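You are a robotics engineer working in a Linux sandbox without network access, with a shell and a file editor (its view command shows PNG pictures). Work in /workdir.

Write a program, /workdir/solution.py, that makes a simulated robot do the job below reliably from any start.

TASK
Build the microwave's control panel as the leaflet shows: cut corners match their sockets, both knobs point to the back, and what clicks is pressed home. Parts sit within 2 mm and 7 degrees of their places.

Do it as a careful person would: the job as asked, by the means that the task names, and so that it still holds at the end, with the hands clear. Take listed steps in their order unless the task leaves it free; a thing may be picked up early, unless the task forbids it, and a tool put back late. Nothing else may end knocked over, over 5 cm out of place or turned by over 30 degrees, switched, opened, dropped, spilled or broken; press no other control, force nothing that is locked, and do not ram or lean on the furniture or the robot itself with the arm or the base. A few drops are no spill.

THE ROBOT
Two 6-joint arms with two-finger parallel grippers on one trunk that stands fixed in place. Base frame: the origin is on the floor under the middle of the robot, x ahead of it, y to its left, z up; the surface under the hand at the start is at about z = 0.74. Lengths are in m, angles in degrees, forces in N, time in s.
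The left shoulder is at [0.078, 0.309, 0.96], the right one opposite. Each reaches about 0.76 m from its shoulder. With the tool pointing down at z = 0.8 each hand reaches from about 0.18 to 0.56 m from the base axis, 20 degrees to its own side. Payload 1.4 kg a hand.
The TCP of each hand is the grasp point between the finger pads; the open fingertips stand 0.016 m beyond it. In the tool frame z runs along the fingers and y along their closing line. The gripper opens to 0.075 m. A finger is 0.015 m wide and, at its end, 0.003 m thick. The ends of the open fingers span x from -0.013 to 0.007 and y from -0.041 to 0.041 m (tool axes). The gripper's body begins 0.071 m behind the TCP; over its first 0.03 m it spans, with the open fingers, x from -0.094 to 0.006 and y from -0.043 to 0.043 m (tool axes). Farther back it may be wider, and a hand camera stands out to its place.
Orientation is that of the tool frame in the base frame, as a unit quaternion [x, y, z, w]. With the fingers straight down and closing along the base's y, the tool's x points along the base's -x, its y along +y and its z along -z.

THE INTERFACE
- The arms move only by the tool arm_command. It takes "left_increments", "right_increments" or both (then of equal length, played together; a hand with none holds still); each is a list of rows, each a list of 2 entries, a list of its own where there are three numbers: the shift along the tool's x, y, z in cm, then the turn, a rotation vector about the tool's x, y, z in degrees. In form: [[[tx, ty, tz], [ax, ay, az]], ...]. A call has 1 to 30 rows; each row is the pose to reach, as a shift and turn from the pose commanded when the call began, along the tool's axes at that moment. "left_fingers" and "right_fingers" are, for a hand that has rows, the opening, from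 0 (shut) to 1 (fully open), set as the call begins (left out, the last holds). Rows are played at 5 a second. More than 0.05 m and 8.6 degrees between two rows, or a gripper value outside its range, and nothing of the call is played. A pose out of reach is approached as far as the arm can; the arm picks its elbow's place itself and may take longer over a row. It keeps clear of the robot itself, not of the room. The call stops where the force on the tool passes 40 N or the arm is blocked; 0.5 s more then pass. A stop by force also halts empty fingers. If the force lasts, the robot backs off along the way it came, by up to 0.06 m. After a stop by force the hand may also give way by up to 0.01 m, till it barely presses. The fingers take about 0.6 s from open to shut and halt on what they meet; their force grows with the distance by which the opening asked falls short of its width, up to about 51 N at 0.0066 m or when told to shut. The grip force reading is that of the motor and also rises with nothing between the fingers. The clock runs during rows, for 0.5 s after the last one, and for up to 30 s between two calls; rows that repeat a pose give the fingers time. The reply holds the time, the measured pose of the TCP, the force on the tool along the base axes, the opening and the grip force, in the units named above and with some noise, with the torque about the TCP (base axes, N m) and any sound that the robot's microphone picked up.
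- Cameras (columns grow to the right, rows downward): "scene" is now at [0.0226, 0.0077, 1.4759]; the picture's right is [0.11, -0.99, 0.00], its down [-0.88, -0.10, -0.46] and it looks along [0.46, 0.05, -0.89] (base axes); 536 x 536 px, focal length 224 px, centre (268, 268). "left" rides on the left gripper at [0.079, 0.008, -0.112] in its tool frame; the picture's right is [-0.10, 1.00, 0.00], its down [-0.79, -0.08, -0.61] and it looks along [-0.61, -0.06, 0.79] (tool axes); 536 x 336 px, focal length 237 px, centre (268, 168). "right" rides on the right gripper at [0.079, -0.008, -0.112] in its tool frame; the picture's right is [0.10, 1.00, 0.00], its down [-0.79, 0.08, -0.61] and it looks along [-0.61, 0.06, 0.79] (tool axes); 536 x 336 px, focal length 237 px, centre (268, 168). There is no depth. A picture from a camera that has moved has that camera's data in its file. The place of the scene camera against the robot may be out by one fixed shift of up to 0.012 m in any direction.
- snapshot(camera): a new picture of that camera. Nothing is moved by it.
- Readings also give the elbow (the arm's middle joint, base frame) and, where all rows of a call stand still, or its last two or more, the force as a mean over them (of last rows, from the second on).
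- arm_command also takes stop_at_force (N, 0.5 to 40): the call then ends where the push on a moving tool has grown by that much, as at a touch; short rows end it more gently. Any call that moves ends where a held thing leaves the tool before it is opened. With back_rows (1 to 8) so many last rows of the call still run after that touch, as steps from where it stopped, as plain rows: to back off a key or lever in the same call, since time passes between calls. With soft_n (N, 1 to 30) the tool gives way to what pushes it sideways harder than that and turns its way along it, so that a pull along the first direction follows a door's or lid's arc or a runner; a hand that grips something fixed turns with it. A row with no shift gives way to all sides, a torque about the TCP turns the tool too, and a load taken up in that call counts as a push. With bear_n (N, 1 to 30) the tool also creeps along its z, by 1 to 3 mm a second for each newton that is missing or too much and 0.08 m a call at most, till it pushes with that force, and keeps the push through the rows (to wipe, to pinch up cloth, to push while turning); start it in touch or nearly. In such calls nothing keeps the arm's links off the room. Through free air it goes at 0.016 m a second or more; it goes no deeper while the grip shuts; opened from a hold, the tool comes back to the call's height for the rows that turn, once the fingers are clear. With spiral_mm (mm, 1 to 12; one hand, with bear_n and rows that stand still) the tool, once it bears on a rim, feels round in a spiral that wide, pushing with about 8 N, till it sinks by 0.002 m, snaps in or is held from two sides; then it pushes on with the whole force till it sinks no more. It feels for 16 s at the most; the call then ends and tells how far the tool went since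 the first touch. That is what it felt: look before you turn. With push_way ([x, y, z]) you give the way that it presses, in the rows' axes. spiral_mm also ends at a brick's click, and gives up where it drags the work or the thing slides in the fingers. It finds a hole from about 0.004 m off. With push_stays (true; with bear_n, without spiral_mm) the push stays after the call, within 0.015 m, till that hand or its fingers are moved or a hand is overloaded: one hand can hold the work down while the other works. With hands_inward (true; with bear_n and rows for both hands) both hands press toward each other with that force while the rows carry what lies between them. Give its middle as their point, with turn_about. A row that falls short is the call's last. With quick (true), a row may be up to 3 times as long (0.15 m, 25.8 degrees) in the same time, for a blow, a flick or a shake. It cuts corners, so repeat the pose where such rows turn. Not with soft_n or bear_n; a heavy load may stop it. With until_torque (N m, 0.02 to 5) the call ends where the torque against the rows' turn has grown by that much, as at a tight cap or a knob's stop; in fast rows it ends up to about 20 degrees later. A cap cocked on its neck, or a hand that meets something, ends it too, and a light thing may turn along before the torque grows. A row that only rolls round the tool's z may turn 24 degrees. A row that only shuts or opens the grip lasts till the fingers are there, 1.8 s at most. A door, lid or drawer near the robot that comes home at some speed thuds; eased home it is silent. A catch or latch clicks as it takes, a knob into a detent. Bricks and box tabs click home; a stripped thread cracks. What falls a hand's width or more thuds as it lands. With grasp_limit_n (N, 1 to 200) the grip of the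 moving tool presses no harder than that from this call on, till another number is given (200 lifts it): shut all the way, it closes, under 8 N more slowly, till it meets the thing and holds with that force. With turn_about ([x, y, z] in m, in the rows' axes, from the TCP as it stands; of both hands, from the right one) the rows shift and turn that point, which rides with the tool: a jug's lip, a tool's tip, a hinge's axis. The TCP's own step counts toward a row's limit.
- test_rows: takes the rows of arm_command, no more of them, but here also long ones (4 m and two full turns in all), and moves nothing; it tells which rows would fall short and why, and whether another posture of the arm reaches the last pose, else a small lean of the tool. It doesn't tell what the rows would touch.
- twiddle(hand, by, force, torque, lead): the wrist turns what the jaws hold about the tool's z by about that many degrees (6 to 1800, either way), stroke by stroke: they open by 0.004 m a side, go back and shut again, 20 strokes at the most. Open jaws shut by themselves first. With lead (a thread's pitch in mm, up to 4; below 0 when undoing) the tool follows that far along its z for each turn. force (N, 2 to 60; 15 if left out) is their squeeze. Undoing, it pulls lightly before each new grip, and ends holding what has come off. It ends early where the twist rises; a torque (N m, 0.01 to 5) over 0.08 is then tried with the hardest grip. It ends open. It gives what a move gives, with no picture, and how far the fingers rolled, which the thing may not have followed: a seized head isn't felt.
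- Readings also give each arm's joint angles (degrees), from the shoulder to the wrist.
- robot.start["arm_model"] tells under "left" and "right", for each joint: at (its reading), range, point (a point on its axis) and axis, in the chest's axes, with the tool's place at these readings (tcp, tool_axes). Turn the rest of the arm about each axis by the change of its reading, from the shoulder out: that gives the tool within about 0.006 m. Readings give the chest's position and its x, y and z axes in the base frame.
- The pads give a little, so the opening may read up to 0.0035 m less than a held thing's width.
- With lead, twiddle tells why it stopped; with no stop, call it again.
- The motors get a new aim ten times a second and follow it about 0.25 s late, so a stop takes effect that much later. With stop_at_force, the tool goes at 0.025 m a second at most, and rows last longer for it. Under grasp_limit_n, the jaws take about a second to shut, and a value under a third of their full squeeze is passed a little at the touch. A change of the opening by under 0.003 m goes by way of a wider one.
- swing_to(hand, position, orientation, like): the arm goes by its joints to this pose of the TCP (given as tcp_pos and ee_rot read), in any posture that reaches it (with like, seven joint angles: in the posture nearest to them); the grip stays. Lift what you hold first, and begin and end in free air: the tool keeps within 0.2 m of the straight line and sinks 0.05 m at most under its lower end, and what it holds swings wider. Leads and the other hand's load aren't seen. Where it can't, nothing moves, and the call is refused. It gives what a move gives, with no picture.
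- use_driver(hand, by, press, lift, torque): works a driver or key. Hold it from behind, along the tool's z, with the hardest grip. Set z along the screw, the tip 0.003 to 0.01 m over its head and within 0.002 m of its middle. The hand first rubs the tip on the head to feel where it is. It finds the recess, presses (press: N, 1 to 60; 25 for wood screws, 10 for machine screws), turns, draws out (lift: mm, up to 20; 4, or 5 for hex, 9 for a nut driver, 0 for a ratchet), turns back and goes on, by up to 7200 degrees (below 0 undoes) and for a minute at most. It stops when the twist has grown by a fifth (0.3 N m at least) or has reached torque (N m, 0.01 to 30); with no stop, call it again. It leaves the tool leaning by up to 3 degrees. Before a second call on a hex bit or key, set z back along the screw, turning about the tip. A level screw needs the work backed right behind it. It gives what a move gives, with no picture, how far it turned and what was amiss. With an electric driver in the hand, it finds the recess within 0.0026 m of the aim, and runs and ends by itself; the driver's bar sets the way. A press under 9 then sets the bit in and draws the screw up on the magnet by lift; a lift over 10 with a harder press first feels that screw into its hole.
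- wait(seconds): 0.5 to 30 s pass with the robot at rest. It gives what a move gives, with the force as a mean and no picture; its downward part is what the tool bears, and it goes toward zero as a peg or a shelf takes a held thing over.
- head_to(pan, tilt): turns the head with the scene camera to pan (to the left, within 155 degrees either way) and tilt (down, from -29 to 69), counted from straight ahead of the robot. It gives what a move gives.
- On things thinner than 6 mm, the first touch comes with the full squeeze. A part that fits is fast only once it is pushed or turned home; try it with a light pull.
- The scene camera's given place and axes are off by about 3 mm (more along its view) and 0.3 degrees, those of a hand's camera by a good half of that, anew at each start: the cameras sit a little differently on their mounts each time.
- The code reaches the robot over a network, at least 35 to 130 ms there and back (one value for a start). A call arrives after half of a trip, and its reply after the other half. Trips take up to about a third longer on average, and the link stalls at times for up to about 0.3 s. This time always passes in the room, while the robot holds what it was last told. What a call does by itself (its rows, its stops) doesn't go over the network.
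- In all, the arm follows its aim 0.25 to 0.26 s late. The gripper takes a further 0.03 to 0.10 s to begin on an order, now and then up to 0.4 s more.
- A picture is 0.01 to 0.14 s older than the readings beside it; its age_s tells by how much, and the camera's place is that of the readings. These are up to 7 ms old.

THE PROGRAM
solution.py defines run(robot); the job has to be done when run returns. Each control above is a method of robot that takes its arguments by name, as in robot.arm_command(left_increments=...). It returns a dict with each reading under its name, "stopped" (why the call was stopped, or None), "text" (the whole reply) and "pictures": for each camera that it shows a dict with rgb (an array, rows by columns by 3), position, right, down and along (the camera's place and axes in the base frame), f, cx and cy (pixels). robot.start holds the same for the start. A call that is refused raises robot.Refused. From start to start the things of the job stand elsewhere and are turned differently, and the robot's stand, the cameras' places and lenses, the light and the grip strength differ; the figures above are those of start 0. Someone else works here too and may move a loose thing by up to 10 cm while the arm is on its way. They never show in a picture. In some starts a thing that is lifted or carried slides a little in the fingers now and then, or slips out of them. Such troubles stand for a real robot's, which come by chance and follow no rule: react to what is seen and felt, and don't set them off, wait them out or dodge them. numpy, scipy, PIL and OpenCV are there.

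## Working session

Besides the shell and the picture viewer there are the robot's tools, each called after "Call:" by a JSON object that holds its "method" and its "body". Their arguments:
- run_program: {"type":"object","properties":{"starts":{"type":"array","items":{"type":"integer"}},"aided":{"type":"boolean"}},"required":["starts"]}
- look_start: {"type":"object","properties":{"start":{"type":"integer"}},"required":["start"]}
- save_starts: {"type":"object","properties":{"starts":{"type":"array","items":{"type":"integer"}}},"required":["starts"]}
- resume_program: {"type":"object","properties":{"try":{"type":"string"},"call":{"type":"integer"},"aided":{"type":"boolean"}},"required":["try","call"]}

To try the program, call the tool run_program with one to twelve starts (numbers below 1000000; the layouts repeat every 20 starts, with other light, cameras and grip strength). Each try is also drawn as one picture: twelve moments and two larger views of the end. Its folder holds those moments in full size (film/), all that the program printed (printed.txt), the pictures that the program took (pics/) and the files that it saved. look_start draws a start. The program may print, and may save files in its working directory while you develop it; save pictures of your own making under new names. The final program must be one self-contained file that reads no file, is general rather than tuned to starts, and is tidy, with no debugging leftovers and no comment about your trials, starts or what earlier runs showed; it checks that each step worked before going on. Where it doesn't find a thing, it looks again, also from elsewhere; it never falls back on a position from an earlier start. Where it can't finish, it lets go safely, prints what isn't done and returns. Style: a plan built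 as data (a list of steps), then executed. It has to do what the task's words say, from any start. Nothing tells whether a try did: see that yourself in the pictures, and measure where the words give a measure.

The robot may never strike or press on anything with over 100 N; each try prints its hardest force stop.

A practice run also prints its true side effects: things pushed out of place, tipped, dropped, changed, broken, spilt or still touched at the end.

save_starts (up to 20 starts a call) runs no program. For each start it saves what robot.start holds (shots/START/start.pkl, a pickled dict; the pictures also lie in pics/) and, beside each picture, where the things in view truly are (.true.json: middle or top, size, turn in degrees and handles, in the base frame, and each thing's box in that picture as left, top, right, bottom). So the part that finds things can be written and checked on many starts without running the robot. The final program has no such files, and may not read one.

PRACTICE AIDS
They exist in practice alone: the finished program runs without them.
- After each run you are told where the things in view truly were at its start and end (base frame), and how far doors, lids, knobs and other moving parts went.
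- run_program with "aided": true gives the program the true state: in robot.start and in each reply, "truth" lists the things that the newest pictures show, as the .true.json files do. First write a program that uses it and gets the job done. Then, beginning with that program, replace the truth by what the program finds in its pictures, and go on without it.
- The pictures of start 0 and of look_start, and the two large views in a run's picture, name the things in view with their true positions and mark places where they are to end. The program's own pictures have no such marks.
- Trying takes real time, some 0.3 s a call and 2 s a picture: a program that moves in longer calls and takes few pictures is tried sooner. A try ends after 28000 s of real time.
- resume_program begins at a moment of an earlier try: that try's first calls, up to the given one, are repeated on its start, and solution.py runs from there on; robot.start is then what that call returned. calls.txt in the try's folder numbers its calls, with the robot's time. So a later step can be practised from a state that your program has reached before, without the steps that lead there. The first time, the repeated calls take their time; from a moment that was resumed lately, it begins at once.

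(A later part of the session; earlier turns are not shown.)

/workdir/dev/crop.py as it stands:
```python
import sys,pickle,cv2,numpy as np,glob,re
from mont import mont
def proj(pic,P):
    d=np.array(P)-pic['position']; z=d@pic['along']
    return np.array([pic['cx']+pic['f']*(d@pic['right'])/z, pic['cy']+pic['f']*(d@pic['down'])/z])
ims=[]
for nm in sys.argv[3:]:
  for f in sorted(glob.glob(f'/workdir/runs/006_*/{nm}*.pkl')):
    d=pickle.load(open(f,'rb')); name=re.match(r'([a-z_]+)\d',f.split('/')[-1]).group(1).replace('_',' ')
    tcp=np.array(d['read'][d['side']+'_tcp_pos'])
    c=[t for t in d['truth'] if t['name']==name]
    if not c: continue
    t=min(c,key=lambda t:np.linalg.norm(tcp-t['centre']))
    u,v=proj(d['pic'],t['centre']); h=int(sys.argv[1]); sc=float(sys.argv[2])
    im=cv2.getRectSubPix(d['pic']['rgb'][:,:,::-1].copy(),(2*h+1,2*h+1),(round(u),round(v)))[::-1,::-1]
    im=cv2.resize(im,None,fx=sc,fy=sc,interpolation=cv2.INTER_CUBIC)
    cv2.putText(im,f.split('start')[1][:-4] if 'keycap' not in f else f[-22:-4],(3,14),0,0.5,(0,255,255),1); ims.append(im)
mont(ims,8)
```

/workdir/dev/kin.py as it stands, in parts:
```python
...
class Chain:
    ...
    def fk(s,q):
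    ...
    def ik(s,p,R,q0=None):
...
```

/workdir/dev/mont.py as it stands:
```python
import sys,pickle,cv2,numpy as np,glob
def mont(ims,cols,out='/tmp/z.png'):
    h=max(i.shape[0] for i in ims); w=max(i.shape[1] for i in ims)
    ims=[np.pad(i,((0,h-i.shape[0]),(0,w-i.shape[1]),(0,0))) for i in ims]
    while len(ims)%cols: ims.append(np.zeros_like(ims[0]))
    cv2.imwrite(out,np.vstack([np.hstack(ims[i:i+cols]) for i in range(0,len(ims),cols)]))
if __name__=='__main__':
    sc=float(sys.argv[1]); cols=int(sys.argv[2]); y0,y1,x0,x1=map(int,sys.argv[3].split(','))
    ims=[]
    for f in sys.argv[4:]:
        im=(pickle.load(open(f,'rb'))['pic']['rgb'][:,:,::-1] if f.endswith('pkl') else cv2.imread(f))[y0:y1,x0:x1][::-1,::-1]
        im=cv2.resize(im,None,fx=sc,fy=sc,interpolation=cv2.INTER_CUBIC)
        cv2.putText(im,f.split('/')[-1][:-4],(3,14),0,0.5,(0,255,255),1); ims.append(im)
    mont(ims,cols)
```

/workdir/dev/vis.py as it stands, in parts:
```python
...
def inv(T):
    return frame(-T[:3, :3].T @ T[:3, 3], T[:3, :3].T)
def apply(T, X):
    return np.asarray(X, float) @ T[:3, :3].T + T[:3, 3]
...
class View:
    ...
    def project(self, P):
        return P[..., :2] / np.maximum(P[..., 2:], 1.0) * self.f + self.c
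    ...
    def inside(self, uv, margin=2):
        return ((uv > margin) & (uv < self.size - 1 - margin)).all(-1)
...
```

View /tmp/z.png

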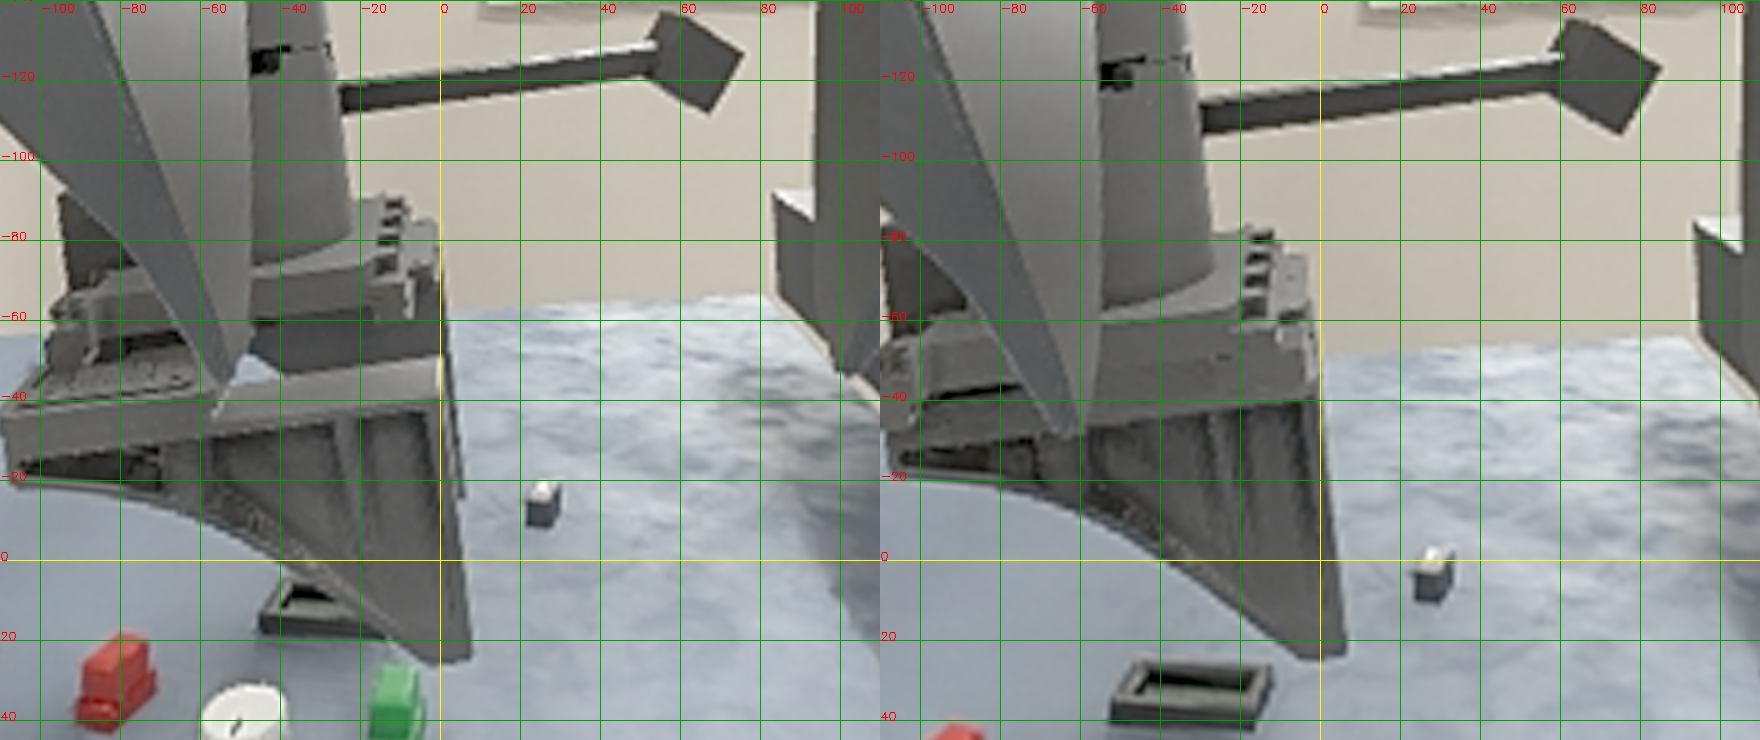

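```bash
cd /workdir
cat > /tmp/a.py <<'E'
import sys,pickle; sys.path.insert(0,'dev')
from vis import *; from kin import Chain
np.set_printoptions(precision=2,suppress=True,linewidth=200)
for s,side in ((18,'right'),(18,'left'),(3,'left')):
    st=pickle.load(open(f'shots/{s}/start.pkl','rb')); ch=Chain(st,side)
    p,R,J,P=ch.fk(np.radians([0,90,90,0,90,0.]))
    print(side,'P',P*1000,'\nW',J[3:].T,'\np',p*1000,'\nR',R)
print(st['arm_model']['left'])
st=pickle.load(open(f'shots/18/start.pkl','rb')); ch=Chain(st,'right')
L=pickle.load(open('runs/008_start18/log.pk','rb'))
X=[];Y=[]
for e in L[46:]:
    r=e['read']; q0=np.radians([r['right_joint angles'][i] for i in Chain.IDX])
    q,_=ch.ik(np.array(r['right_tcp_pos']),Rotation.from_quat(r['right_ee_rot']).as_matrix(),q0); qc,_=ch.ik(e['cp'],e['cR'],q0)
    J=ch.fk(q)[2]; tau=-J.T@np.r_[r['right_ft_force'],r['right_moment']]
    X.append(qc-q);Y.append(tau)
X=np.array(X);Y=np.array(Y)
for j in range(6):
    c=np.polyfit(X[:,j],Y[:,j],1); print(j,c,np.std(Y[:,j]-np.polyval(c,X[:,j])),np.degrees(X[:,j]).min(),np.degrees(X[:,j]).max())
p,O,data=pickle.load(open('dev/ba.pkl','rb')); print({k:round(float(v),2) for k,v in p.items()})
E
python3 /tmp/a.py; cd dev; python3 crop.py 30 4 grooved fuse microswitch
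```

```text
right P [[  59.8  -299.9   919.1 ]
 [  79.81 -299.86  960.  ]
 [ 343.78 -299.86  960.04]
 [ 403.78 -299.85  715.04]
 [ 443.29 -299.9   641.11]
 [ 403.8  -299.97  605.73]] 
W [[ 0.  0.  1.]
 [ 0.  1.  0.]
 [ 0.  1.  0.]
 [ 0.  1. -0.]
 [-1.  0. -0.]
 [ 0. -0. -1.]] 
p [ 359.88 -299.88  474.72] 
R [[-1.  0.  0.]
 [ 0.  1. -0.]
 [-0. -0. -1.]]
left P [[ 59.8  300.1  919.1 ]
 [ 79.75 300.08 960.  ]
 [343.75 300.07 959.96]
 [403.79 300.01 714.99]
 [443.33 300.09 640.93]
 [403.84 300.09 605.69]] 
W [[ 0.  0. -1.]
 [ 0.  1.  0.]
 [ 0.  1. -0.]
 [ 0.  1.  0.]
 [ 1. -0.  0.]
 [-0.  0.  1.]] 
p [359.82 300.13 474.7 ] 
R [[-1. -0.  0.]
 [-0.  1. -0.]
 [-0. -0. -1.]]
left P [[ 59.9  300.   918.9 ]
 [ 79.93 299.95 959.8 ]
 [343.93 300.02 959.83]
 [403.95 299.95 714.88]
 [443.51 299.97 640.79]
 [404.05 300.02 605.58]] 
W [[ 0.  0. -1.]
 [-0.  1.  0.]
 [-0.  1. -0.]
 [-0.  1. -0.]
 [ 1.  0.  0.]
 [-0. -0.  1.]] 
p [360.04 300.03 474.55] 
R [[-1. -0.  0.]
 [-0.  1.  0.]
 [-0.  0. -1.]]
{'at': [-16.67, 6.71, 0.0, 101.15, 72.3, 90.5, -16.41], 'range': [[-148.0, 173.0], [-88.0, 118.0], [0.0, 0.0], [2.0, 175.0], [-88.0, 88.0], [2.0, 178.0], [-118.0, 118.0]], 'point': [[0.06, 0.3, -0.0409], [0.0792, 0.3057, 0.0], [0.0792, 0.3057, 0.0], [0.1087, 0.3146, 0.2622], [0.3497, 0.3867, 0.2442], [0.3874, 0.398, 0.17], [0.3494, 0.387, 0.1349]], 'axis': [[0.0, 0.0, -1.0], [-0.2869, 0.958, 0.0], [0.0, 0.0, 0.0], [-0.2869, 0.958, 0.0], [-0.2869, 0.958, 0.0], [0.958, 0.2869, -0.0027], [0.0051, -0.0077, 1.0]], 'slides': [False, False, False, False, False, False, False], 'tcp': [0.3047, 0.3878, 0.0041], 'tool_axes': [[-1.0, -0.0046, 0.0051], [-0.0046, 1.0, 0.0077], [-0.0051, 0.0077, -1.0]]}
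0 [60.5   0.04] 0.3256337515247292 -0.08850317709316126 0.5434432624089119
1 [77.76  0.5 ] 0.8244103367768179 -0.4941627609762706 5.954083664469976
2 [67.41  0.32] 0.3880727656868225 -1.3206064696014166 0.08595065464335211
3 [ 9.54 -0.03] 0.2096135915130716 -5.1122792210915495 0.8782544543325298
4 [8.61 0.06] 0.09862598097003074 -0.17503642002680347 0.7310735749047353
5 [ 5.21 -0.  ] 0.04054746266352532 -0.03629264386395858 0.3874852971615365
{'L': 319.12, 'W': 57.49, 'pcb': 1.41, 'cl': 0.67, 'th': 1.93, 'h': 4.73, 'ch': 0.0, 'xd': -113.94, 'xr': -73.76, 'xs': -43.74, 'xt': 14.06, 'xb': 49.98, 'x1': 73.88, 'x2': 97.86, 'xp': 125.92, 'yd': 0.0, 'yr': 0.0, 'ys': 0.0, 'yt': 0.0, 'yb': 0.0, 'y1': 0.0, 'y2': 0.0, 'yp': 0.0, 'cd': 7.0, 'cr': 5.17, 'cs': 8.11, 'ct': 9.89, 'pl': -151.0, 'pr': 150.81, 'pd': 11.14, 'ph': 7.52, 'qd': 6.01, 'qh': 18.12, 'CL': 329.08, 'CW': 67.31, 'CH': 16.56, 'bias': 0.0, 'sh': 15.89, 'tH': 15.89, 'cold': 11.29, 'colh': 1.8, 'shd': 5.53, 'shh': 33.85, 'dh': 16.46, 'dw': 37.85, 'dd': 15.88, 'rh': 16.38, 'bh': 13.03, 'mh': 13.41, 'mw': 4.0, 'md': 5.96, 'kh': 8.7, 'kw': 13.72, 'kd': 19.84, 'kb': 1.47, 'Ph': 18.04, 'Pw': 18.66, 'Pd': 26.72, 'zb': 3.1, 'zw': 42.76, 'zd': 18.27, 'zp': 3.44, 'nh': 16.98, 'wh': 13.71, 'fw': 43.61, 'fd': 19.71, 'fs': 8.04, 'kw2': 14.79, 'kd2': 20.68, 'Pw2': 19.72, 'Pd2': 27.84, 'ft': 2.78, 'FW': 58.31, 'FL': 320.01}
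```

View /tmp/z.png

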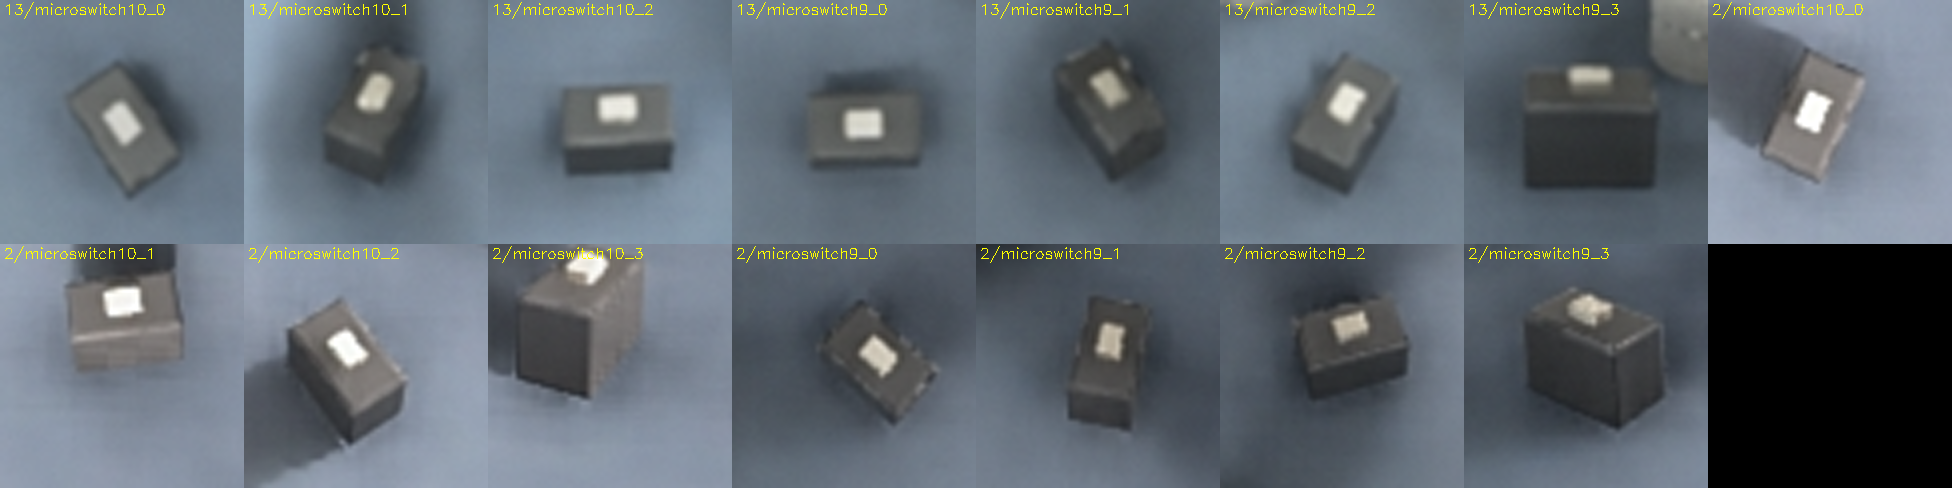

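```bash
cd /workdir; ls runs/006_start2 | sed 's/[0-9]*_[0-9].pkl//' | sort | uniq -c | tr '\n' ' '; python3 - <<'E'
import json
t=json.load(open('/workdir/shots/0/pics/000_scene.true.json'))
t=t if isinstance(t,list) else t.get('things',t)
for x in t: print({k:v for k,v in x.items() if k!='box'})
E
cd dev; python3 crop.py 40 3 glass cart ceram mains
```

```text
      4 buzzer       1 calls.txt       4 clockwork_timer       4 display_bezel       4 display_module       4 door_plunger       2 fascia       1 film       1 film.png       4 large_knob       4 line_fuse       8 microswitch       1 pics       4 power_selector       1 printed.txt       4 relay       4 small_knob       1 solution.py       4 start_keycap       4 stop_keycap {'name': 'power selector', 'centre': [0.571, 0.163, 0.758], 'size': [0.03, 0.034, 0.035], 'yaw': -176.0, 'tilt': 0, 'foot_top_z': [0.74, 0.775]}
{'name': 'clockwork timer', 'centre': [0.347, 0.347, 0.758], 'size': [0.042, 0.042, 0.035], 'yaw': -66.0, 'tilt': 0, 'foot_top_z': [0.74, 0.775]}
{'name': 'stop keycap', 'centre': [0.683, 0.011, 0.751], 'size': [0.017, 0.025, 0.022], 'yaw': 75.0, 'tilt': 0, 'foot_top_z': [0.74, 0.762]}
{'name': 'start keycap', 'centre': [0.553, -0.163, 0.751], 'size': [0.017, 0.025, 0.022], 'yaw': 163.0, 'tilt': 0, 'foot_top_z': [0.74, 0.762]}
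{'name': 'door plunger', 'centre': [0.375, -0.255, 0.756], 'size': [0.024, 0.034, 0.031], 'yaw': -137.0, 'tilt': 0, 'foot_top_z': [0.74, 0.771]}
{'name': 'display module', 'centre': [0.496, 0.216, 0.749], 'size': [0.05, 0.028, 0.018], 'yaw': -107.0, 'tilt': 0, 'foot_top_z': [0.74, 0.758]}
{'name': 'relay', 'centre': [0.37, 0.099, 0.748], 'size': [0.016, 0.022, 0.017], 'yaw': -9.0, 'tilt': 0, 'foot_top_z': [0.74, 0.757]}
{'name': 'buzzer', 'centre': [0.342, 0.18, 0.747], 'size': [0.016, 0.016, 0.014], 'yaw': -49.0, 'tilt': 0, 'foot_top_z': [0.74, 0.754]}
{'name': 'line fuse', 'centre': [0.502, 0.342, 0.755], 'size': [0.006, 0.032, 0.006], 'yaw': -62.0, 'tilt': 0, 'foot_top_z': [0.752, 0.758]}
{'name': 'microswitch', 'centre': [0.383, -0.164, 0.748], 'size': [0.012, 0.02, 0.016], 'yaw': -18.0, 'tilt': 0, 'foot_top_z': [0.74, 0.756]}
{'name': 'fascia', 'centre': [0.618, -0.048, 0.748], 'size': [0.32, 0.058, 0.016], 'yaw': -90.0, 'tilt': 0, 'foot_top_z': [0.74, 0.756]}
{'name': 'display bezel', 'centre': [0.754, -0.238, 0.746], 'size': [0.052, 0.028, 0.011], 'yaw': -159.0, 'tilt': 0, 'foot_top_z': [0.74, 0.751]}
{'name': 'small knob', 'centre': [0.278, -0.018, 0.749], 'size': [0.028, 0.028, 0.018], 'yaw': -98.0, 'tilt': 0, 'foot_top_z': [0.74, 0.758]}
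{'name': 'large knob', 'centre': [0.547, -0.353, 0.749], 'size': [0.038, 0.038, 0.018], 'yaw': -42.0, 'tilt': 0, 'foot_top_z': [0.74, 0.758]}
{'name': 'grooved block', 'centre': [0.502, 0.342, 0.747], 'size': [0.04, 0.016, 0.015], 'yaw': -62.0, 'tilt': 0, 'foot_top_z': [0.74, 0.754]}Traceback (most recent call last):
  File "/workdir/dev/crop.py", line 18, in <module>
    mont(ims,8)
    ~~~~^^^^^^^
  File "/workdir/dev/mont.py", line 3, in mont
    h=max(i.shape[0] for i in ims); w=max(i.shape[1] for i in ims)
ValueError: max() iterable argument is empty
```

```bash
cd /workdir/dev; python3 crop.py 48 2.5 line_fuse display_bezel small_knob; cp /tmp/z.png /tmp/z1.png; cd ..; python3 - <<'E'
import sys,pickle,glob; sys.path.insert(0,'dev')
from vis import *; from mont import mont
p,O,data=pickle.load(open('dev/ba.pkl','rb'))
print(type(O), list(O.keys())[:5] if isinstance(O,dict) else O[0])
ims=[]
for f in sorted(glob.glob('runs/005_start0/b*.pkl')):
    d=pickle.load(open(f,'rb')); v=View(d['pic'])
    ims.append(cv2.resize(d['pic']['rgb'][::-1,::-1,::-1],None,fx=.6,fy=.6))
mont(ims,6)
E
```

```text
<class 'dict'> [(0, 'power selector', (np.float64(571.0), np.float64(163.0), np.float64(740.0))), (0, 'start keycap', (np.float64(553.0), np.float64(-163.0), np.float64(740.0))), (0, 'fascia', (np.float64(618.0), np.float64(-48.0), np.float64(740.0))), (0, 'large knob', (np.float64(547.0), np.float64(-353.0), np.float64(740.0))), (0, 'board', (np.float64(494.0), np.float64(-20.0), np.float64(756.0)))]
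```

View /tmp/z1.png

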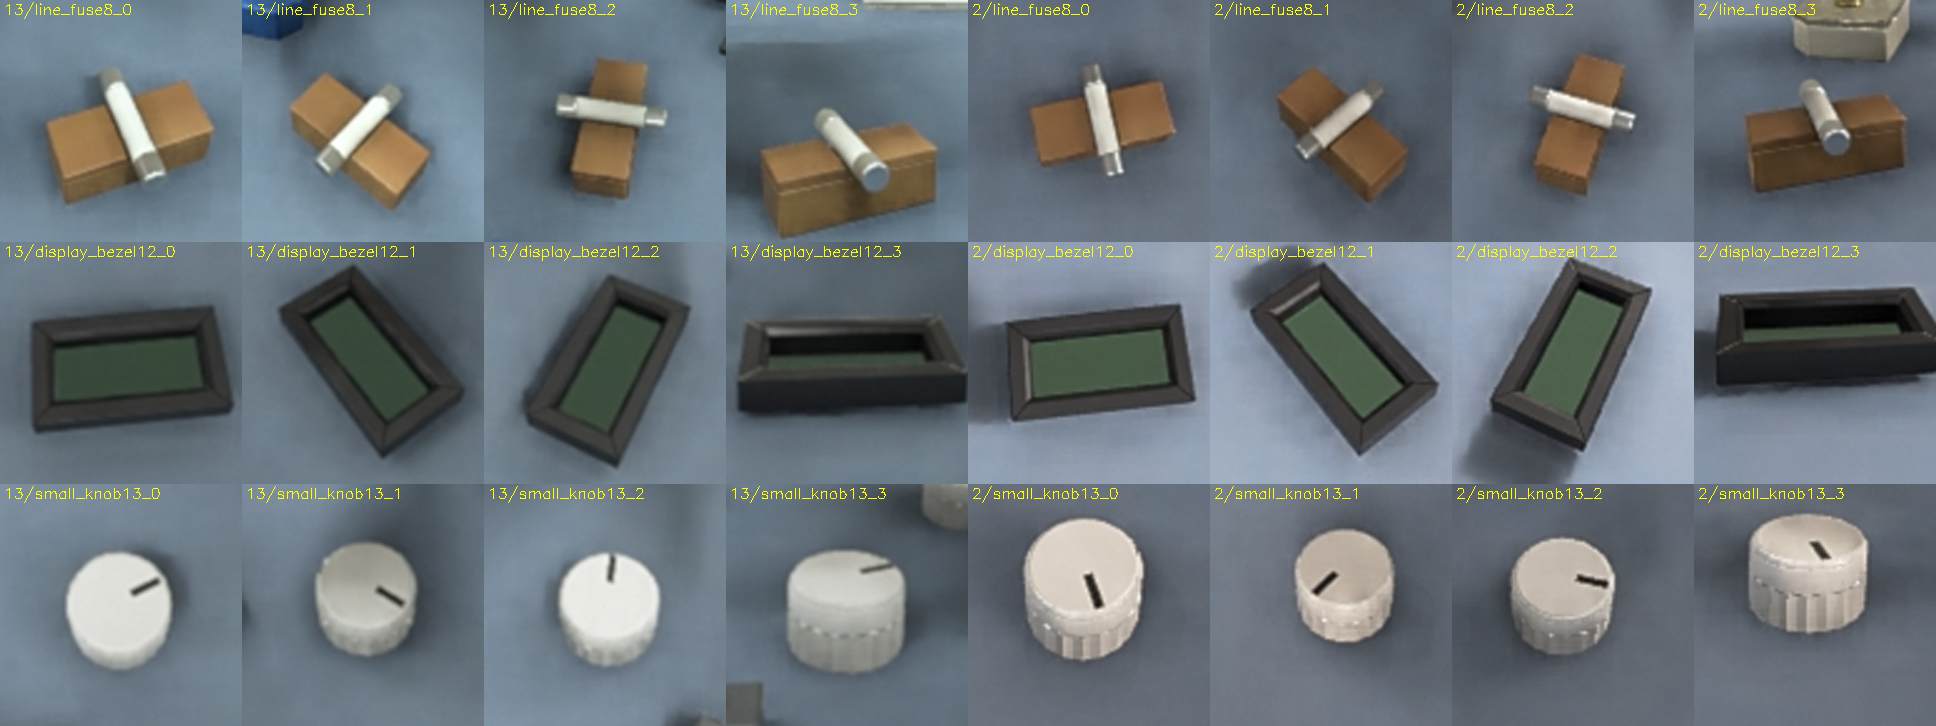

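View /tmp/z.png

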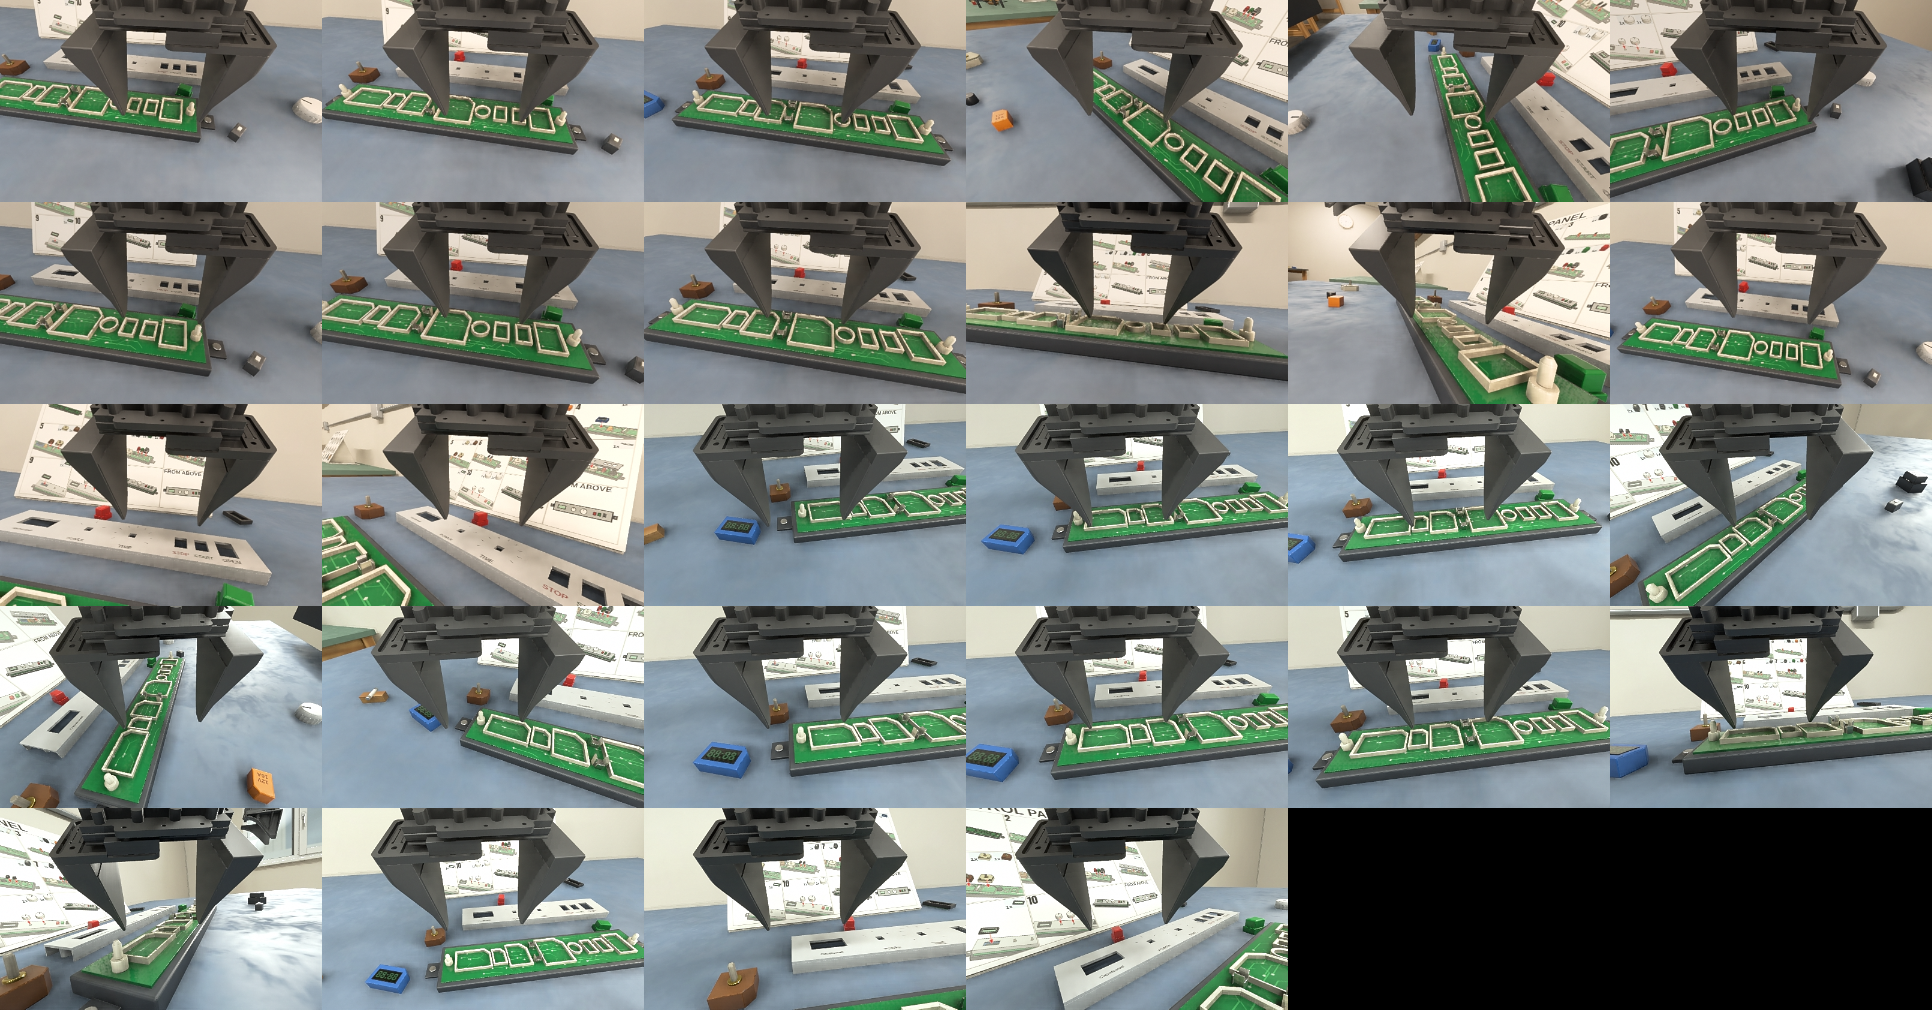

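```bash
cd /workdir; cat > /tmp/a.py <<'E'
import sys,pickle,glob; sys.path.insert(0,'dev')
from vis import *; from mont import mont
p,O,data=pickle.load(open('dev/ba.pkl','rb'))
B=[v for k,v in O.items() if k[0]==0 and k[1]=='board'][0]
print(B if not isinstance(B,dict) else B.keys())
T=B if isinstance(B,np.ndarray) else B['T']
ims=[]
for d in data:
    if d['s']!=0 or '005' not in d['f']: continue
    r=pickle.load(open(d['f'],'rb')); v=View(r['pic']); M=inv(d['C'])@T
    P=apply(M,[-18,0,6]); uv=v.project(P)
    if not v.inside(uv,20) or P[2]>175 or P[2]<20: continue
    h=int(24*v.f/P[2]); im=cv2.getRectSubPix(r['pic']['rgb'][:,:,::-1].copy(),(2*h+1,2*h+1),(round(uv[0]),round(uv[1])))
    sc=380/(2*h+1); im=cv2.resize(im,(380,380),interpolation=cv2.INTER_CUBIC)
    for y in (-16,-10,10,16):
        for z in (0,8):
            q=((v.project(apply(M,[-18,y,z]))-np.round(uv)+h+.5)*sc-.5).astype(int); cv2.circle(im,tuple(int(a) for a in q),2,(0,0,255) if z else (255,0,0),-1)
    im=im[::-1,::-1].copy(); cv2.putText(im,d['f'].split('/')[-1],(3,14),0,.5,(0,255,255)); ims.append(im)
mont(ims[:15],5)
E
python3 /tmp/a.py
```

```text
dict_keys(['T', 'T0', 'i'])
```

View /tmp/z.png

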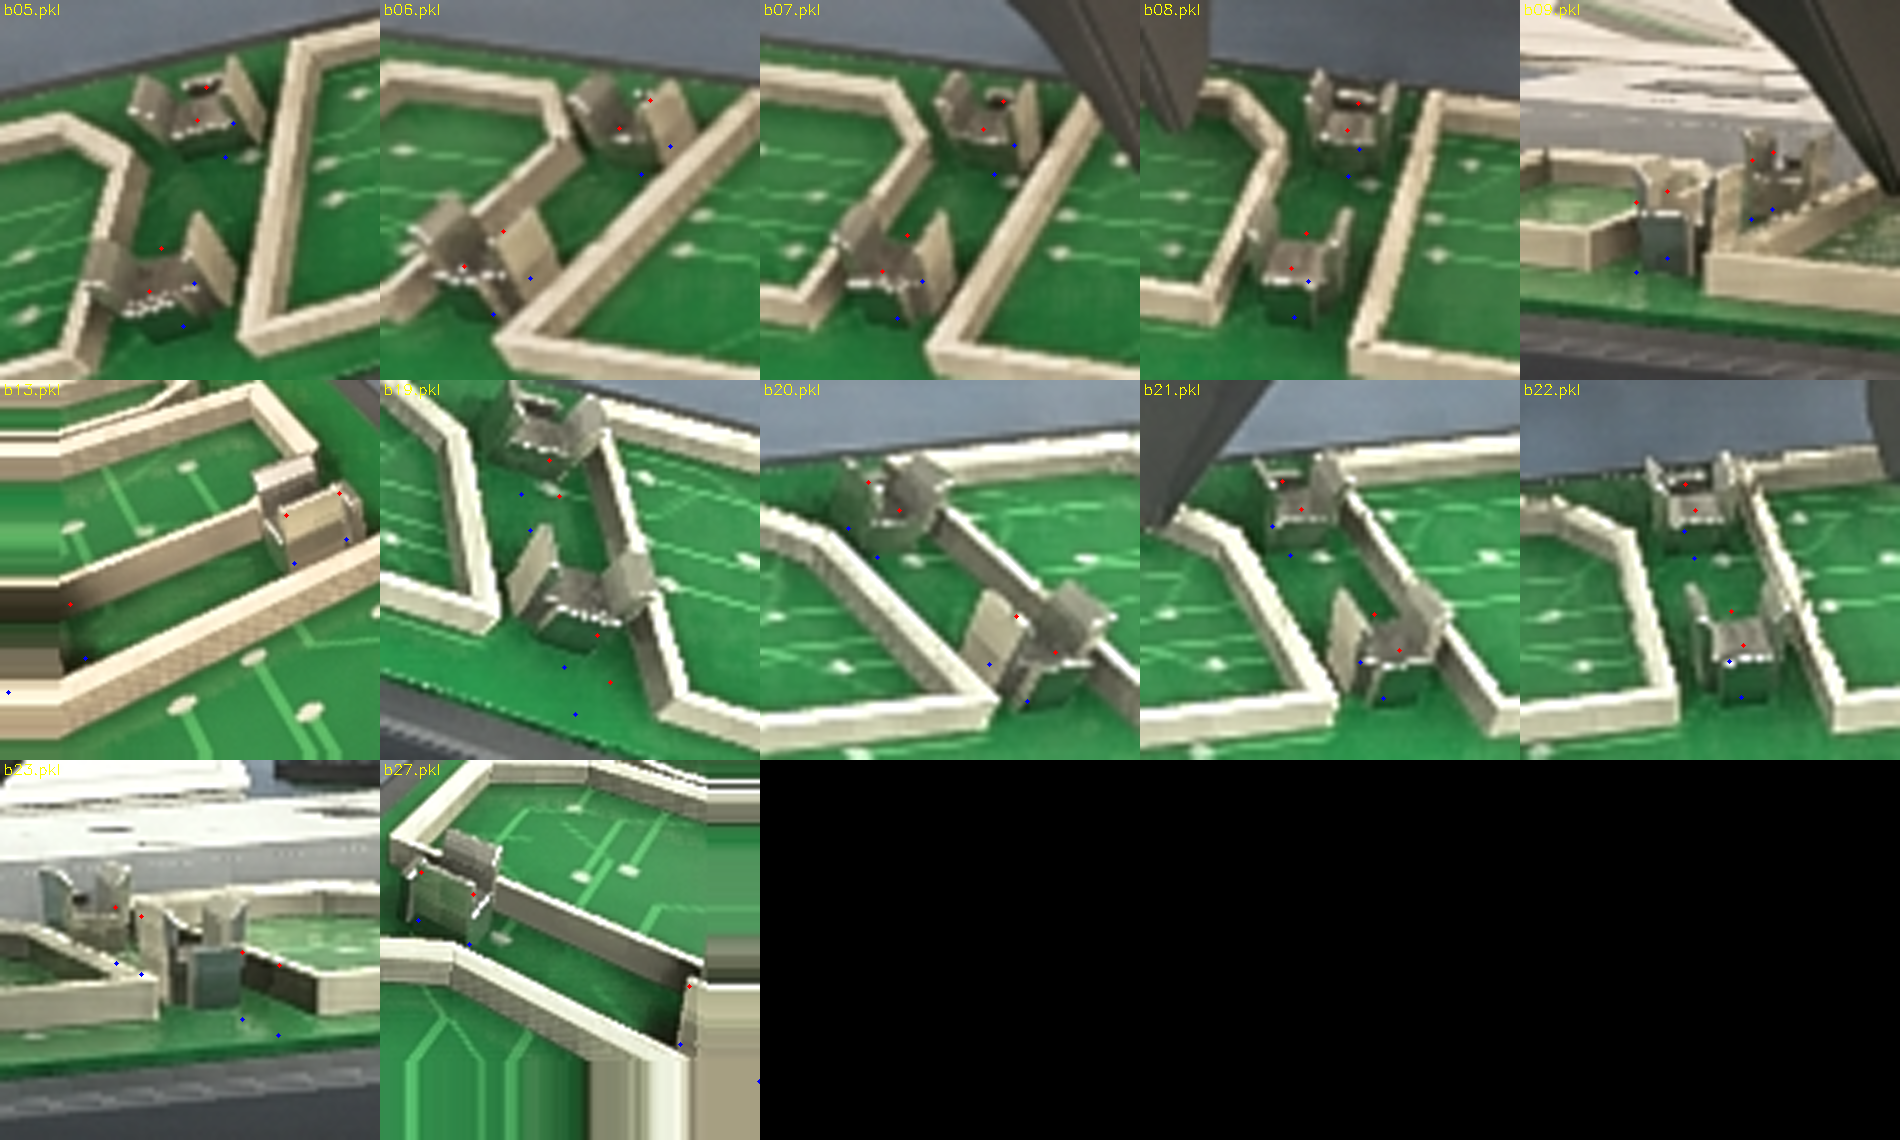

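```bash
cd /workdir; mkdir -p src; cat > src/a_geometry.py <<'E'
"""Builds the microwave's control panel with two arms and their hand cameras.

Lengths are in mm and angles in degrees. The world frame is the base frame, lowered to the table top.
A pose is a 4 x 4 matrix. A part's frame has its origin under the part's middle; on the finished panel
its x runs from left to right and its y points to the back.
"""
from dataclasses import dataclass

import cv2
import numpy as np
from scipy.spatial.transform import Rotation

# ---------------------------------------------------------------- geometry

UP = np.array([0.0, 0.0, 1.0])


def rot(vector):
    return Rotation.from_rotvec(vector, degrees=True).as_matrix()


def turn(axis, angle):
    """Rotations about the x, y or z axis (0, 1, 2); the angle may be an array."""
    angle = np.radians(angle)
    R = np.zeros(np.shape(angle) + (3, 3))
    i, j = (axis + 1) % 3, (axis + 2) % 3
    R[..., axis, axis] = 1
    R[..., i, i] = R[..., j, j] = np.cos(angle)
    R[..., j, i] = np.sin(angle)
    R[..., i, j] = -R[..., j, i]
    return R


def frame(p=(0, 0, 0), R=None, yaw=0.0):
    R = turn(2, yaw) if R is None else R
    T = np.zeros(np.broadcast_shapes(np.shape(p)[:-1], R.shape[:-2]) + (4, 4))
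    T[..., :3, :3], T[..., :3, 3], T[..., 3, 3] = R, p, 1
    return T


def inv(T):
    R = np.swapaxes(T[..., :3, :3], -1, -2)
    return frame(-(R @ T[..., :3, 3:])[..., 0], R)


def apply(T, X):
    X = np.asarray(X, float)
    return X @ np.swapaxes(T[..., :3, :3], -1, -2) + (T[..., None, :3, 3] if X.ndim > 1 else T[..., :3, 3])


def nudge(d):
    """The pose for a shift and a rotation vector."""
    d = np.asarray(d, float)
    return frame(d[..., :3], rot(d[..., 3:]))


def gap(A, B):
    """The shift and rotation vector from pose A to pose B, along A's axes."""
    D = inv(A) @ B
    return np.concatenate([D[..., :3, 3], Rotation.from_matrix(D[..., :3, :3]).as_rotvec(degrees=True)], -1)


def carry_over(T):
    """The matrix that turns a small nudge of the frame T into the same motion as a nudge of its parent frame."""
    R = T[:3, :3]
    return np.block([[R, np.radians(np.cross(T[:3, 3], R.T).T)], [np.zeros((3, 3)), R]])


def raised(T, height):
    return frame(np.multiply.outer(height, UP)) @ T


def yaw_of(T):
    return np.degrees(np.arctan2(T[..., 1, 0], T[..., 0, 0]))


def tilt_of(T):
    return np.degrees(np.arccos(np.clip(T[..., 2, 2], -1, 1)))


def level(T, z=0.0):
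    return frame([T[0, 3], T[1, 3], z], yaw=yaw_of(T))


def apart(A, B):
    return np.linalg.norm(A[..., :2, 3] - B[..., :2, 3], axis=-1)


def wrap(angle, period=360.0):
    return (angle + period / 2) % period - period / 2


def unit(v):
    return v / np.maximum(np.linalg.norm(v, axis=-1, keepdims=True), 1e-9)


def pointing(heading, pitch):
    """Tool axes with the fingers down, the camera looking along the heading and the fingers lifted toward it by the pitch."""
    return turn(2, heading) @ turn(1, 180 - np.asarray(pitch, float))


E
cat > src/d_kinematics.py <<'E'
# ---------------------------------------------------------------- kinematics

SHOULDER_OUT, UPPER_ARM, FOREARM, FOREARM_BEND, WRIST_LINK = 20.0, 264.0, 252.2, 13.76, 74.0
WRIST_TO_TCP = np.array([44.0, 0.0, 166.3])
JOINT_LOW = np.array([-140.0, -85.0, 27.0, -86.0, -86.0, -116.0])
JOINT_HIGH = np.array([140.0, 116.0, 172.0, 86.0, 86.0, 116.0])


def forward(q):
    """The tool pose, from the point where the arm's first axis passes the shoulder's height."""
    q = np.asarray(q, float)
    upper, fore, wrist = q[..., 1], q[..., 1] + q[..., 2] - FOREARM_BEND, q[..., 1:4].sum(-1)
    p = UPPER_ARM * turn(1, upper)[..., 2] + FOREARM * turn(1, fore)[..., 2] + WRIST_LINK * turn(1, wrist)[..., 2]
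    R = turn(1, wrist) @ turn(0, q[..., 4]) @ turn(2, q[..., 5])
    return frame(yaw=q[..., 0]) @ frame(p + [SHOULDER_OUT, 0, 0] + R @ WRIST_TO_TCP, R)


def inverse(T):
    """The joint angles for tool poses; the elbow's is below its limit where the arm is too short."""
    centre = T[..., :3, 3] - T[..., :3, :3] @ WRIST_TO_TCP
    azimuth = np.degrees(np.arctan2(centre[..., 1], centre[..., 0]))
    R = turn(2, -azimuth) @ T[..., :3, :3]
    wrist = np.arctan2(R[..., 0, 2], R[..., 2, 2]) % (2 * np.pi)
    out = np.hypot(centre[..., 0], centre[..., 1]) - SHOULDER_OUT - WRIST_LINK * np.sin(wrist)
    up = centre[..., 2] - WRIST_LINK * np.cos(wrist)
    cosine = (out ** 2 + up ** 2 - UPPER_ARM ** 2 - FOREARM ** 2) / (2 * UPPER_ARM * FOREARM)
    bend = np.arccos(np.clip(cosine, -1, 1))
    upper = np.arctan2(out, up) - np.arctan2(FOREARM * np.sin(bend), UPPER_ARM + FOREARM * np.cos(bend))
    elbow = bend + np.radians(FOREARM_BEND)
    side, roll = -np.arcsin(np.clip(R[..., 1, 2], -1, 1)), np.arctan2(R[..., 1, 0], R[..., 1, 1])
    return np.degrees(np.stack([np.radians(azimuth), upper, elbow, wrist - upper - elbow, side, roll], -1))


def jacobian(q):
    """Shift and turn of the tool along the base's axes for a degree of each joint."""
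    T = forward(q)
    local = gap(T, forward(q + 0.01 * np.eye(6))) * 100
    return np.vstack([T[:3, :3] @ local[:, :3].T, T[:3, :3] @ local[:, 3:].T])


E
cat > /tmp/a.py <<'E'
import sys,pickle,json,glob; sys.path.insert(0,'dev')
exec(open('src/a_geometry.py').read()+open('src/d_kinematics.py').read())
from kin import Chain
np.set_printoptions(precision=2,suppress=True,linewidth=200)
L=pickle.load(open('runs/008_start18/log.pk','rb'))
for e in L[::25]:
    r=e['read']
    for side,y in (('right',-300),('left',300)):
        T=frame(np.array(r[side+'_tcp_pos'])*1000-[60,y,960],Rotation.from_quat(r[side+'_ee_rot']).as_matrix())
        q=inverse(T); print(side,q,r[side+'_joint angles'],np.abs(gap(T,forward(q))).max().round(4))
B=pickle.load(open('/tmp/boards.pkl','rb'))
def margin(T,y):
    q=inverse(frame([-60,-y,-220])@T); return np.minimum(q-JOINT_LOW,JOINT_HIGH-q).min(-1)
for s in range(20):
    b=B[s]; 
    if s==0: print(b)
    b=np.array(b,float).ravel(); 
    Bd=frame([b[0]*(1000 if b[0]<2 else 1),b[1]*(1000 if b[0]<2 else 1),16.6],yaw=-90)
    out=[]
    for x,z in ((-18,22),(0,30),(-60,30),(60,30)):
      o=''
      for side,y,h in (('L',300,-90),('R',-300,90)):
        ps=[p for p in range(0,56,5) if margin(frame(apply(Bd,[x,0,z]),pointing(h,p)),y)>3 and margin(frame(apply(Bd,[x,0,z+40]),pointing(h,p)),y)>3]
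        o+=f"{side}{ps[0] if ps else '-'} "
      out.append(o)
    o=''
    for x in (-114,-74,-44,14,50,74,98,126):
        ps=[(p,side) for p in range(0,56,5) for side,y in (('L',300),('R',-300)) if margin(frame(apply(Bd,[x,0,22]),pointing(0,p)),y)>3 and margin(frame(apply(Bd,[x,0,62]),pointing(0,p)),y)>3]
        o+=f"{ps[0][1]}{ps[0][0]} "
    T={}
    for f in glob.glob(f'shots/{s}/pics/*.true.json'):
        t=json.load(open(f)); t=t if isinstance(t,list) else t['things']
        for x in t: T[x['name']]=x
    fu=T.get('line fuse'); fa=T.get('fascia')
    print(s,Bd[:2,3].round(),out,'|',o,'| fuse',fu and (fu['centre'][:2],fu['yaw']),'fascia',fa and (fa['centre'][:2],fa['yaw']))
E
python3 /tmp/a.py
```

```text
right [-16.93  34.13 108.95  35.88   0.63  -3.27] [-16.9, 34.2, 0.0, 108.8, 36.0, 90.6, -3.3] 0.0
left [ 26.5   -3.38 114.    60.15   4.63  26.7 ] [-26.5, -3.4, 0.0, 114.0, 60.2, 85.3, -26.7] 0.0
right [-15.02  35.99 111.31  17.01   0.15  -0.77] [-15.0, 35.9, 0.0, 111.3, 17.0, 90.2, -0.7] 0.0
left [ 26.55  -3.66 114.3   60.22   4.58  26.64] [-26.6, -3.6, 0.0, 114.2, 60.3, 85.4, -26.7] 0.0
right [-16.37  38.27 117.86 -21.08  -0.98  -1.03] [-16.3, 38.2, 0.0, 117.9, -21.0, 89.1, -1.0] 0.0
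left [ 26.64  -3.61 114.25  60.37   4.64  26.62] [-26.6, -3.6, 0.0, 114.3, 60.3, 85.4, -26.7] 0.0
right [-16.    46.54 112.02 -35.45  -1.67  -0.59] [-16.0, 46.5, 0.0, 112.0, -35.4, 88.3, -0.6] 0.0
left [ 26.6   -3.6  114.25  60.37   4.64  26.69] [-26.6, -3.6, 0.0, 114.3, 60.3, 85.4, -26.7] 0.0
(np.float64(494.0), np.float64(-20.0), -89)
0 [494. -20.] ['L15 R15 ', 'L20 R10 ', 'L5 R25 ', 'L35 R0 '] | L0 L5 L10 R10 R5 R0 R0 R0  | fuse ([0.502, 0.342], -62.0) fascia ([0.618, -0.048], -90.0)
1 [514.  76.] ['L0 R40 ', 'L5 R40 ', 'L0 R50 ', 'L20 R25 '] | L0 L0 L5 L10 L15 L20 R15 R10  | fuse ([0.437, 0.363], -99.0) fascia ([0.303, 0.139], -96.0)
2 [508.  92.] ['L0 R45 ', 'L0 R40 ', 'L0 R50 ', 'L15 R30 '] | L0 L0 L0 L5 L10 L15 R15 R15  | fuse ([0.323, 0.266], -89.0) fascia ([0.621, 0.063], 109.0)
3 [506. -70.] ['L30 R10 ', 'L35 R5 ', 'L25 R20 ', 'L45 R0 '] | L10 L15 R15 R5 R5 R0 R0 R0  | fuse ([0.474, 0.155], -82.0) fascia ([0.607, -0.038], -87.0)
4 [518. -64.] ['L35 R15 ', 'L40 R10 ', 'L25 R25 ', 'L50 R0 '] | L15 L20 R15 R10 R5 R5 R0 R0  | fuse ([0.411, 0.185], -66.0) fascia ([0.618, -0.12], -94.0)
5 [558.  30.] ['L35 R50 ', 'L35 R50 ', 'L25 R- ', 'L50 R35 '] | L15 L15 L20 L25 R25 R25 R20 R15  | fuse ([0.523, 0.317], -114.0) fascia ([0.67, 0.12], 101.0)
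6 [504.  80.] ['L0 R40 ', 'L0 R35 ', 'L0 R50 ', 'L15 R25 '] | L0 L0 L0 L10 L15 L15 R15 R10  | fuse ([0.422, 0.34], -83.0) fascia ([0.632, 0.126], -68.0)
7 [506. -12.] ['L20 R20 ', 'L25 R20 ', 'L10 R30 ', 'L35 R5 '] | L5 L10 L15 R15 R10 R5 R5 R0  | fuse ([0.552, 0.292], -105.0) fascia ([0.635, -0.014], -89.0)
8 [508.  80.] ['L0 R40 ', 'L5 R40 ', 'L0 R50 ', 'L15 R25 '] | L0 L0 L5 L10 L15 L15 R15 R10  | fuse ([0.341, 0.294], -93.0) fascia ([0.631, -0.041], 105.0)
9 [500. -36.] ['L20 R15 ', 'L25 R10 ', 'L15 R25 ', 'L40 R0 '] | L5 L10 L15 R10 R5 R0 R0 R0  | fuse ([0.405, 0.161], -65.0) fascia ([0.654, -0.048], 86.0)
10 [502. -10.] ['L15 R20 ', 'L20 R15 ', 'L10 R30 ', 'L35 R5 '] | L5 L10 L10 R15 R10 R5 R5 R0  | fuse ([0.383, 0.239], -99.0) fascia ([0.63, -0.078], -90.0)
11 [506.   6.] ['L15 R25 ', 'L20 R20 ', 'L5 R35 ', 'L30 R10 '] | L5 L5 L10 R15 R10 R10 R5 R5  | fuse ([0.553, 0.317], -78.0) fascia ([0.628, -0.07], 73.0)
12 [514.  84.] ['L0 R45 ', 'L5 R40 ', 'L0 R55 ', 'L20 R30 '] | L0 L0 L5 L10 L15 L20 R15 R15  | fuse ([0.369, 0.348], -75.0) fascia ([0.624, 0.06], -78.0)
13 [506.  78.] ['L0 R40 ', 'L0 R35 ', 'L0 R50 ', 'L15 R25 '] | L0 L0 L0 L10 L15 L15 R15 R10  | fuse ([0.533, 0.315], -70.0) fascia ([0.599, 0.072], -94.0)
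14 [502. 128.] ['L0 R50 ', 'L0 R45 ', 'L0 R- ', 'L5 R35 '] | L0 L0 L0 L0 L5 L10 L10 L15  | fuse ([0.475, 0.466], -96.0) fascia ([0.43, 0.349], -176.0)
15 [542. -80.] ['L45 R20 ', 'L50 R20 ', 'L40 R30 ', 'L- R5 '] | L20 L25 R20 R15 R10 R10 R5 R5  | fuse ([0.446, 0.266], -56.0) fascia ([0.709, -0.046], -102.0)
16 [502. -74.] ['L30 R5 ', 'L35 R0 ', 'L20 R15 ', 'L45 R0 '] | L10 L15 R10 R5 R0 R0 R0 R0  | fuse ([0.326, 0.11], -66.0) fascia ([0.675, -0.111], 92.0)
17 [502. -16.] ['L20 R20 ', 'L25 R15 ', 'L10 R30 ', 'L35 R0 '] | L5 L10 L10 R10 R5 R5 R0 R0  | fuse ([0.522, 0.32], -51.0) fascia ([0.597, -0.101], -87.0)
18 [498.  88.] ['L0 R40 ', 'L0 R35 ', 'L0 R50 ', 'L10 R25 '] | L0 L0 L0 L5 L10 L15 L15 R10  | fuse ([0.42, 0.381], -50.0) fascia ([0.611, 0.071], -88.0)
19 [556. -26.] ['L40 R40 ', 'L45 R35 ', 'L35 R45 ', 'L55 R25 '] | L20 L20 L25 R25 R20 R15 R15 R10  | fuse ([0.4, 0.226], -120.0) fascia ([0.645, -0.062], -94.0)
```

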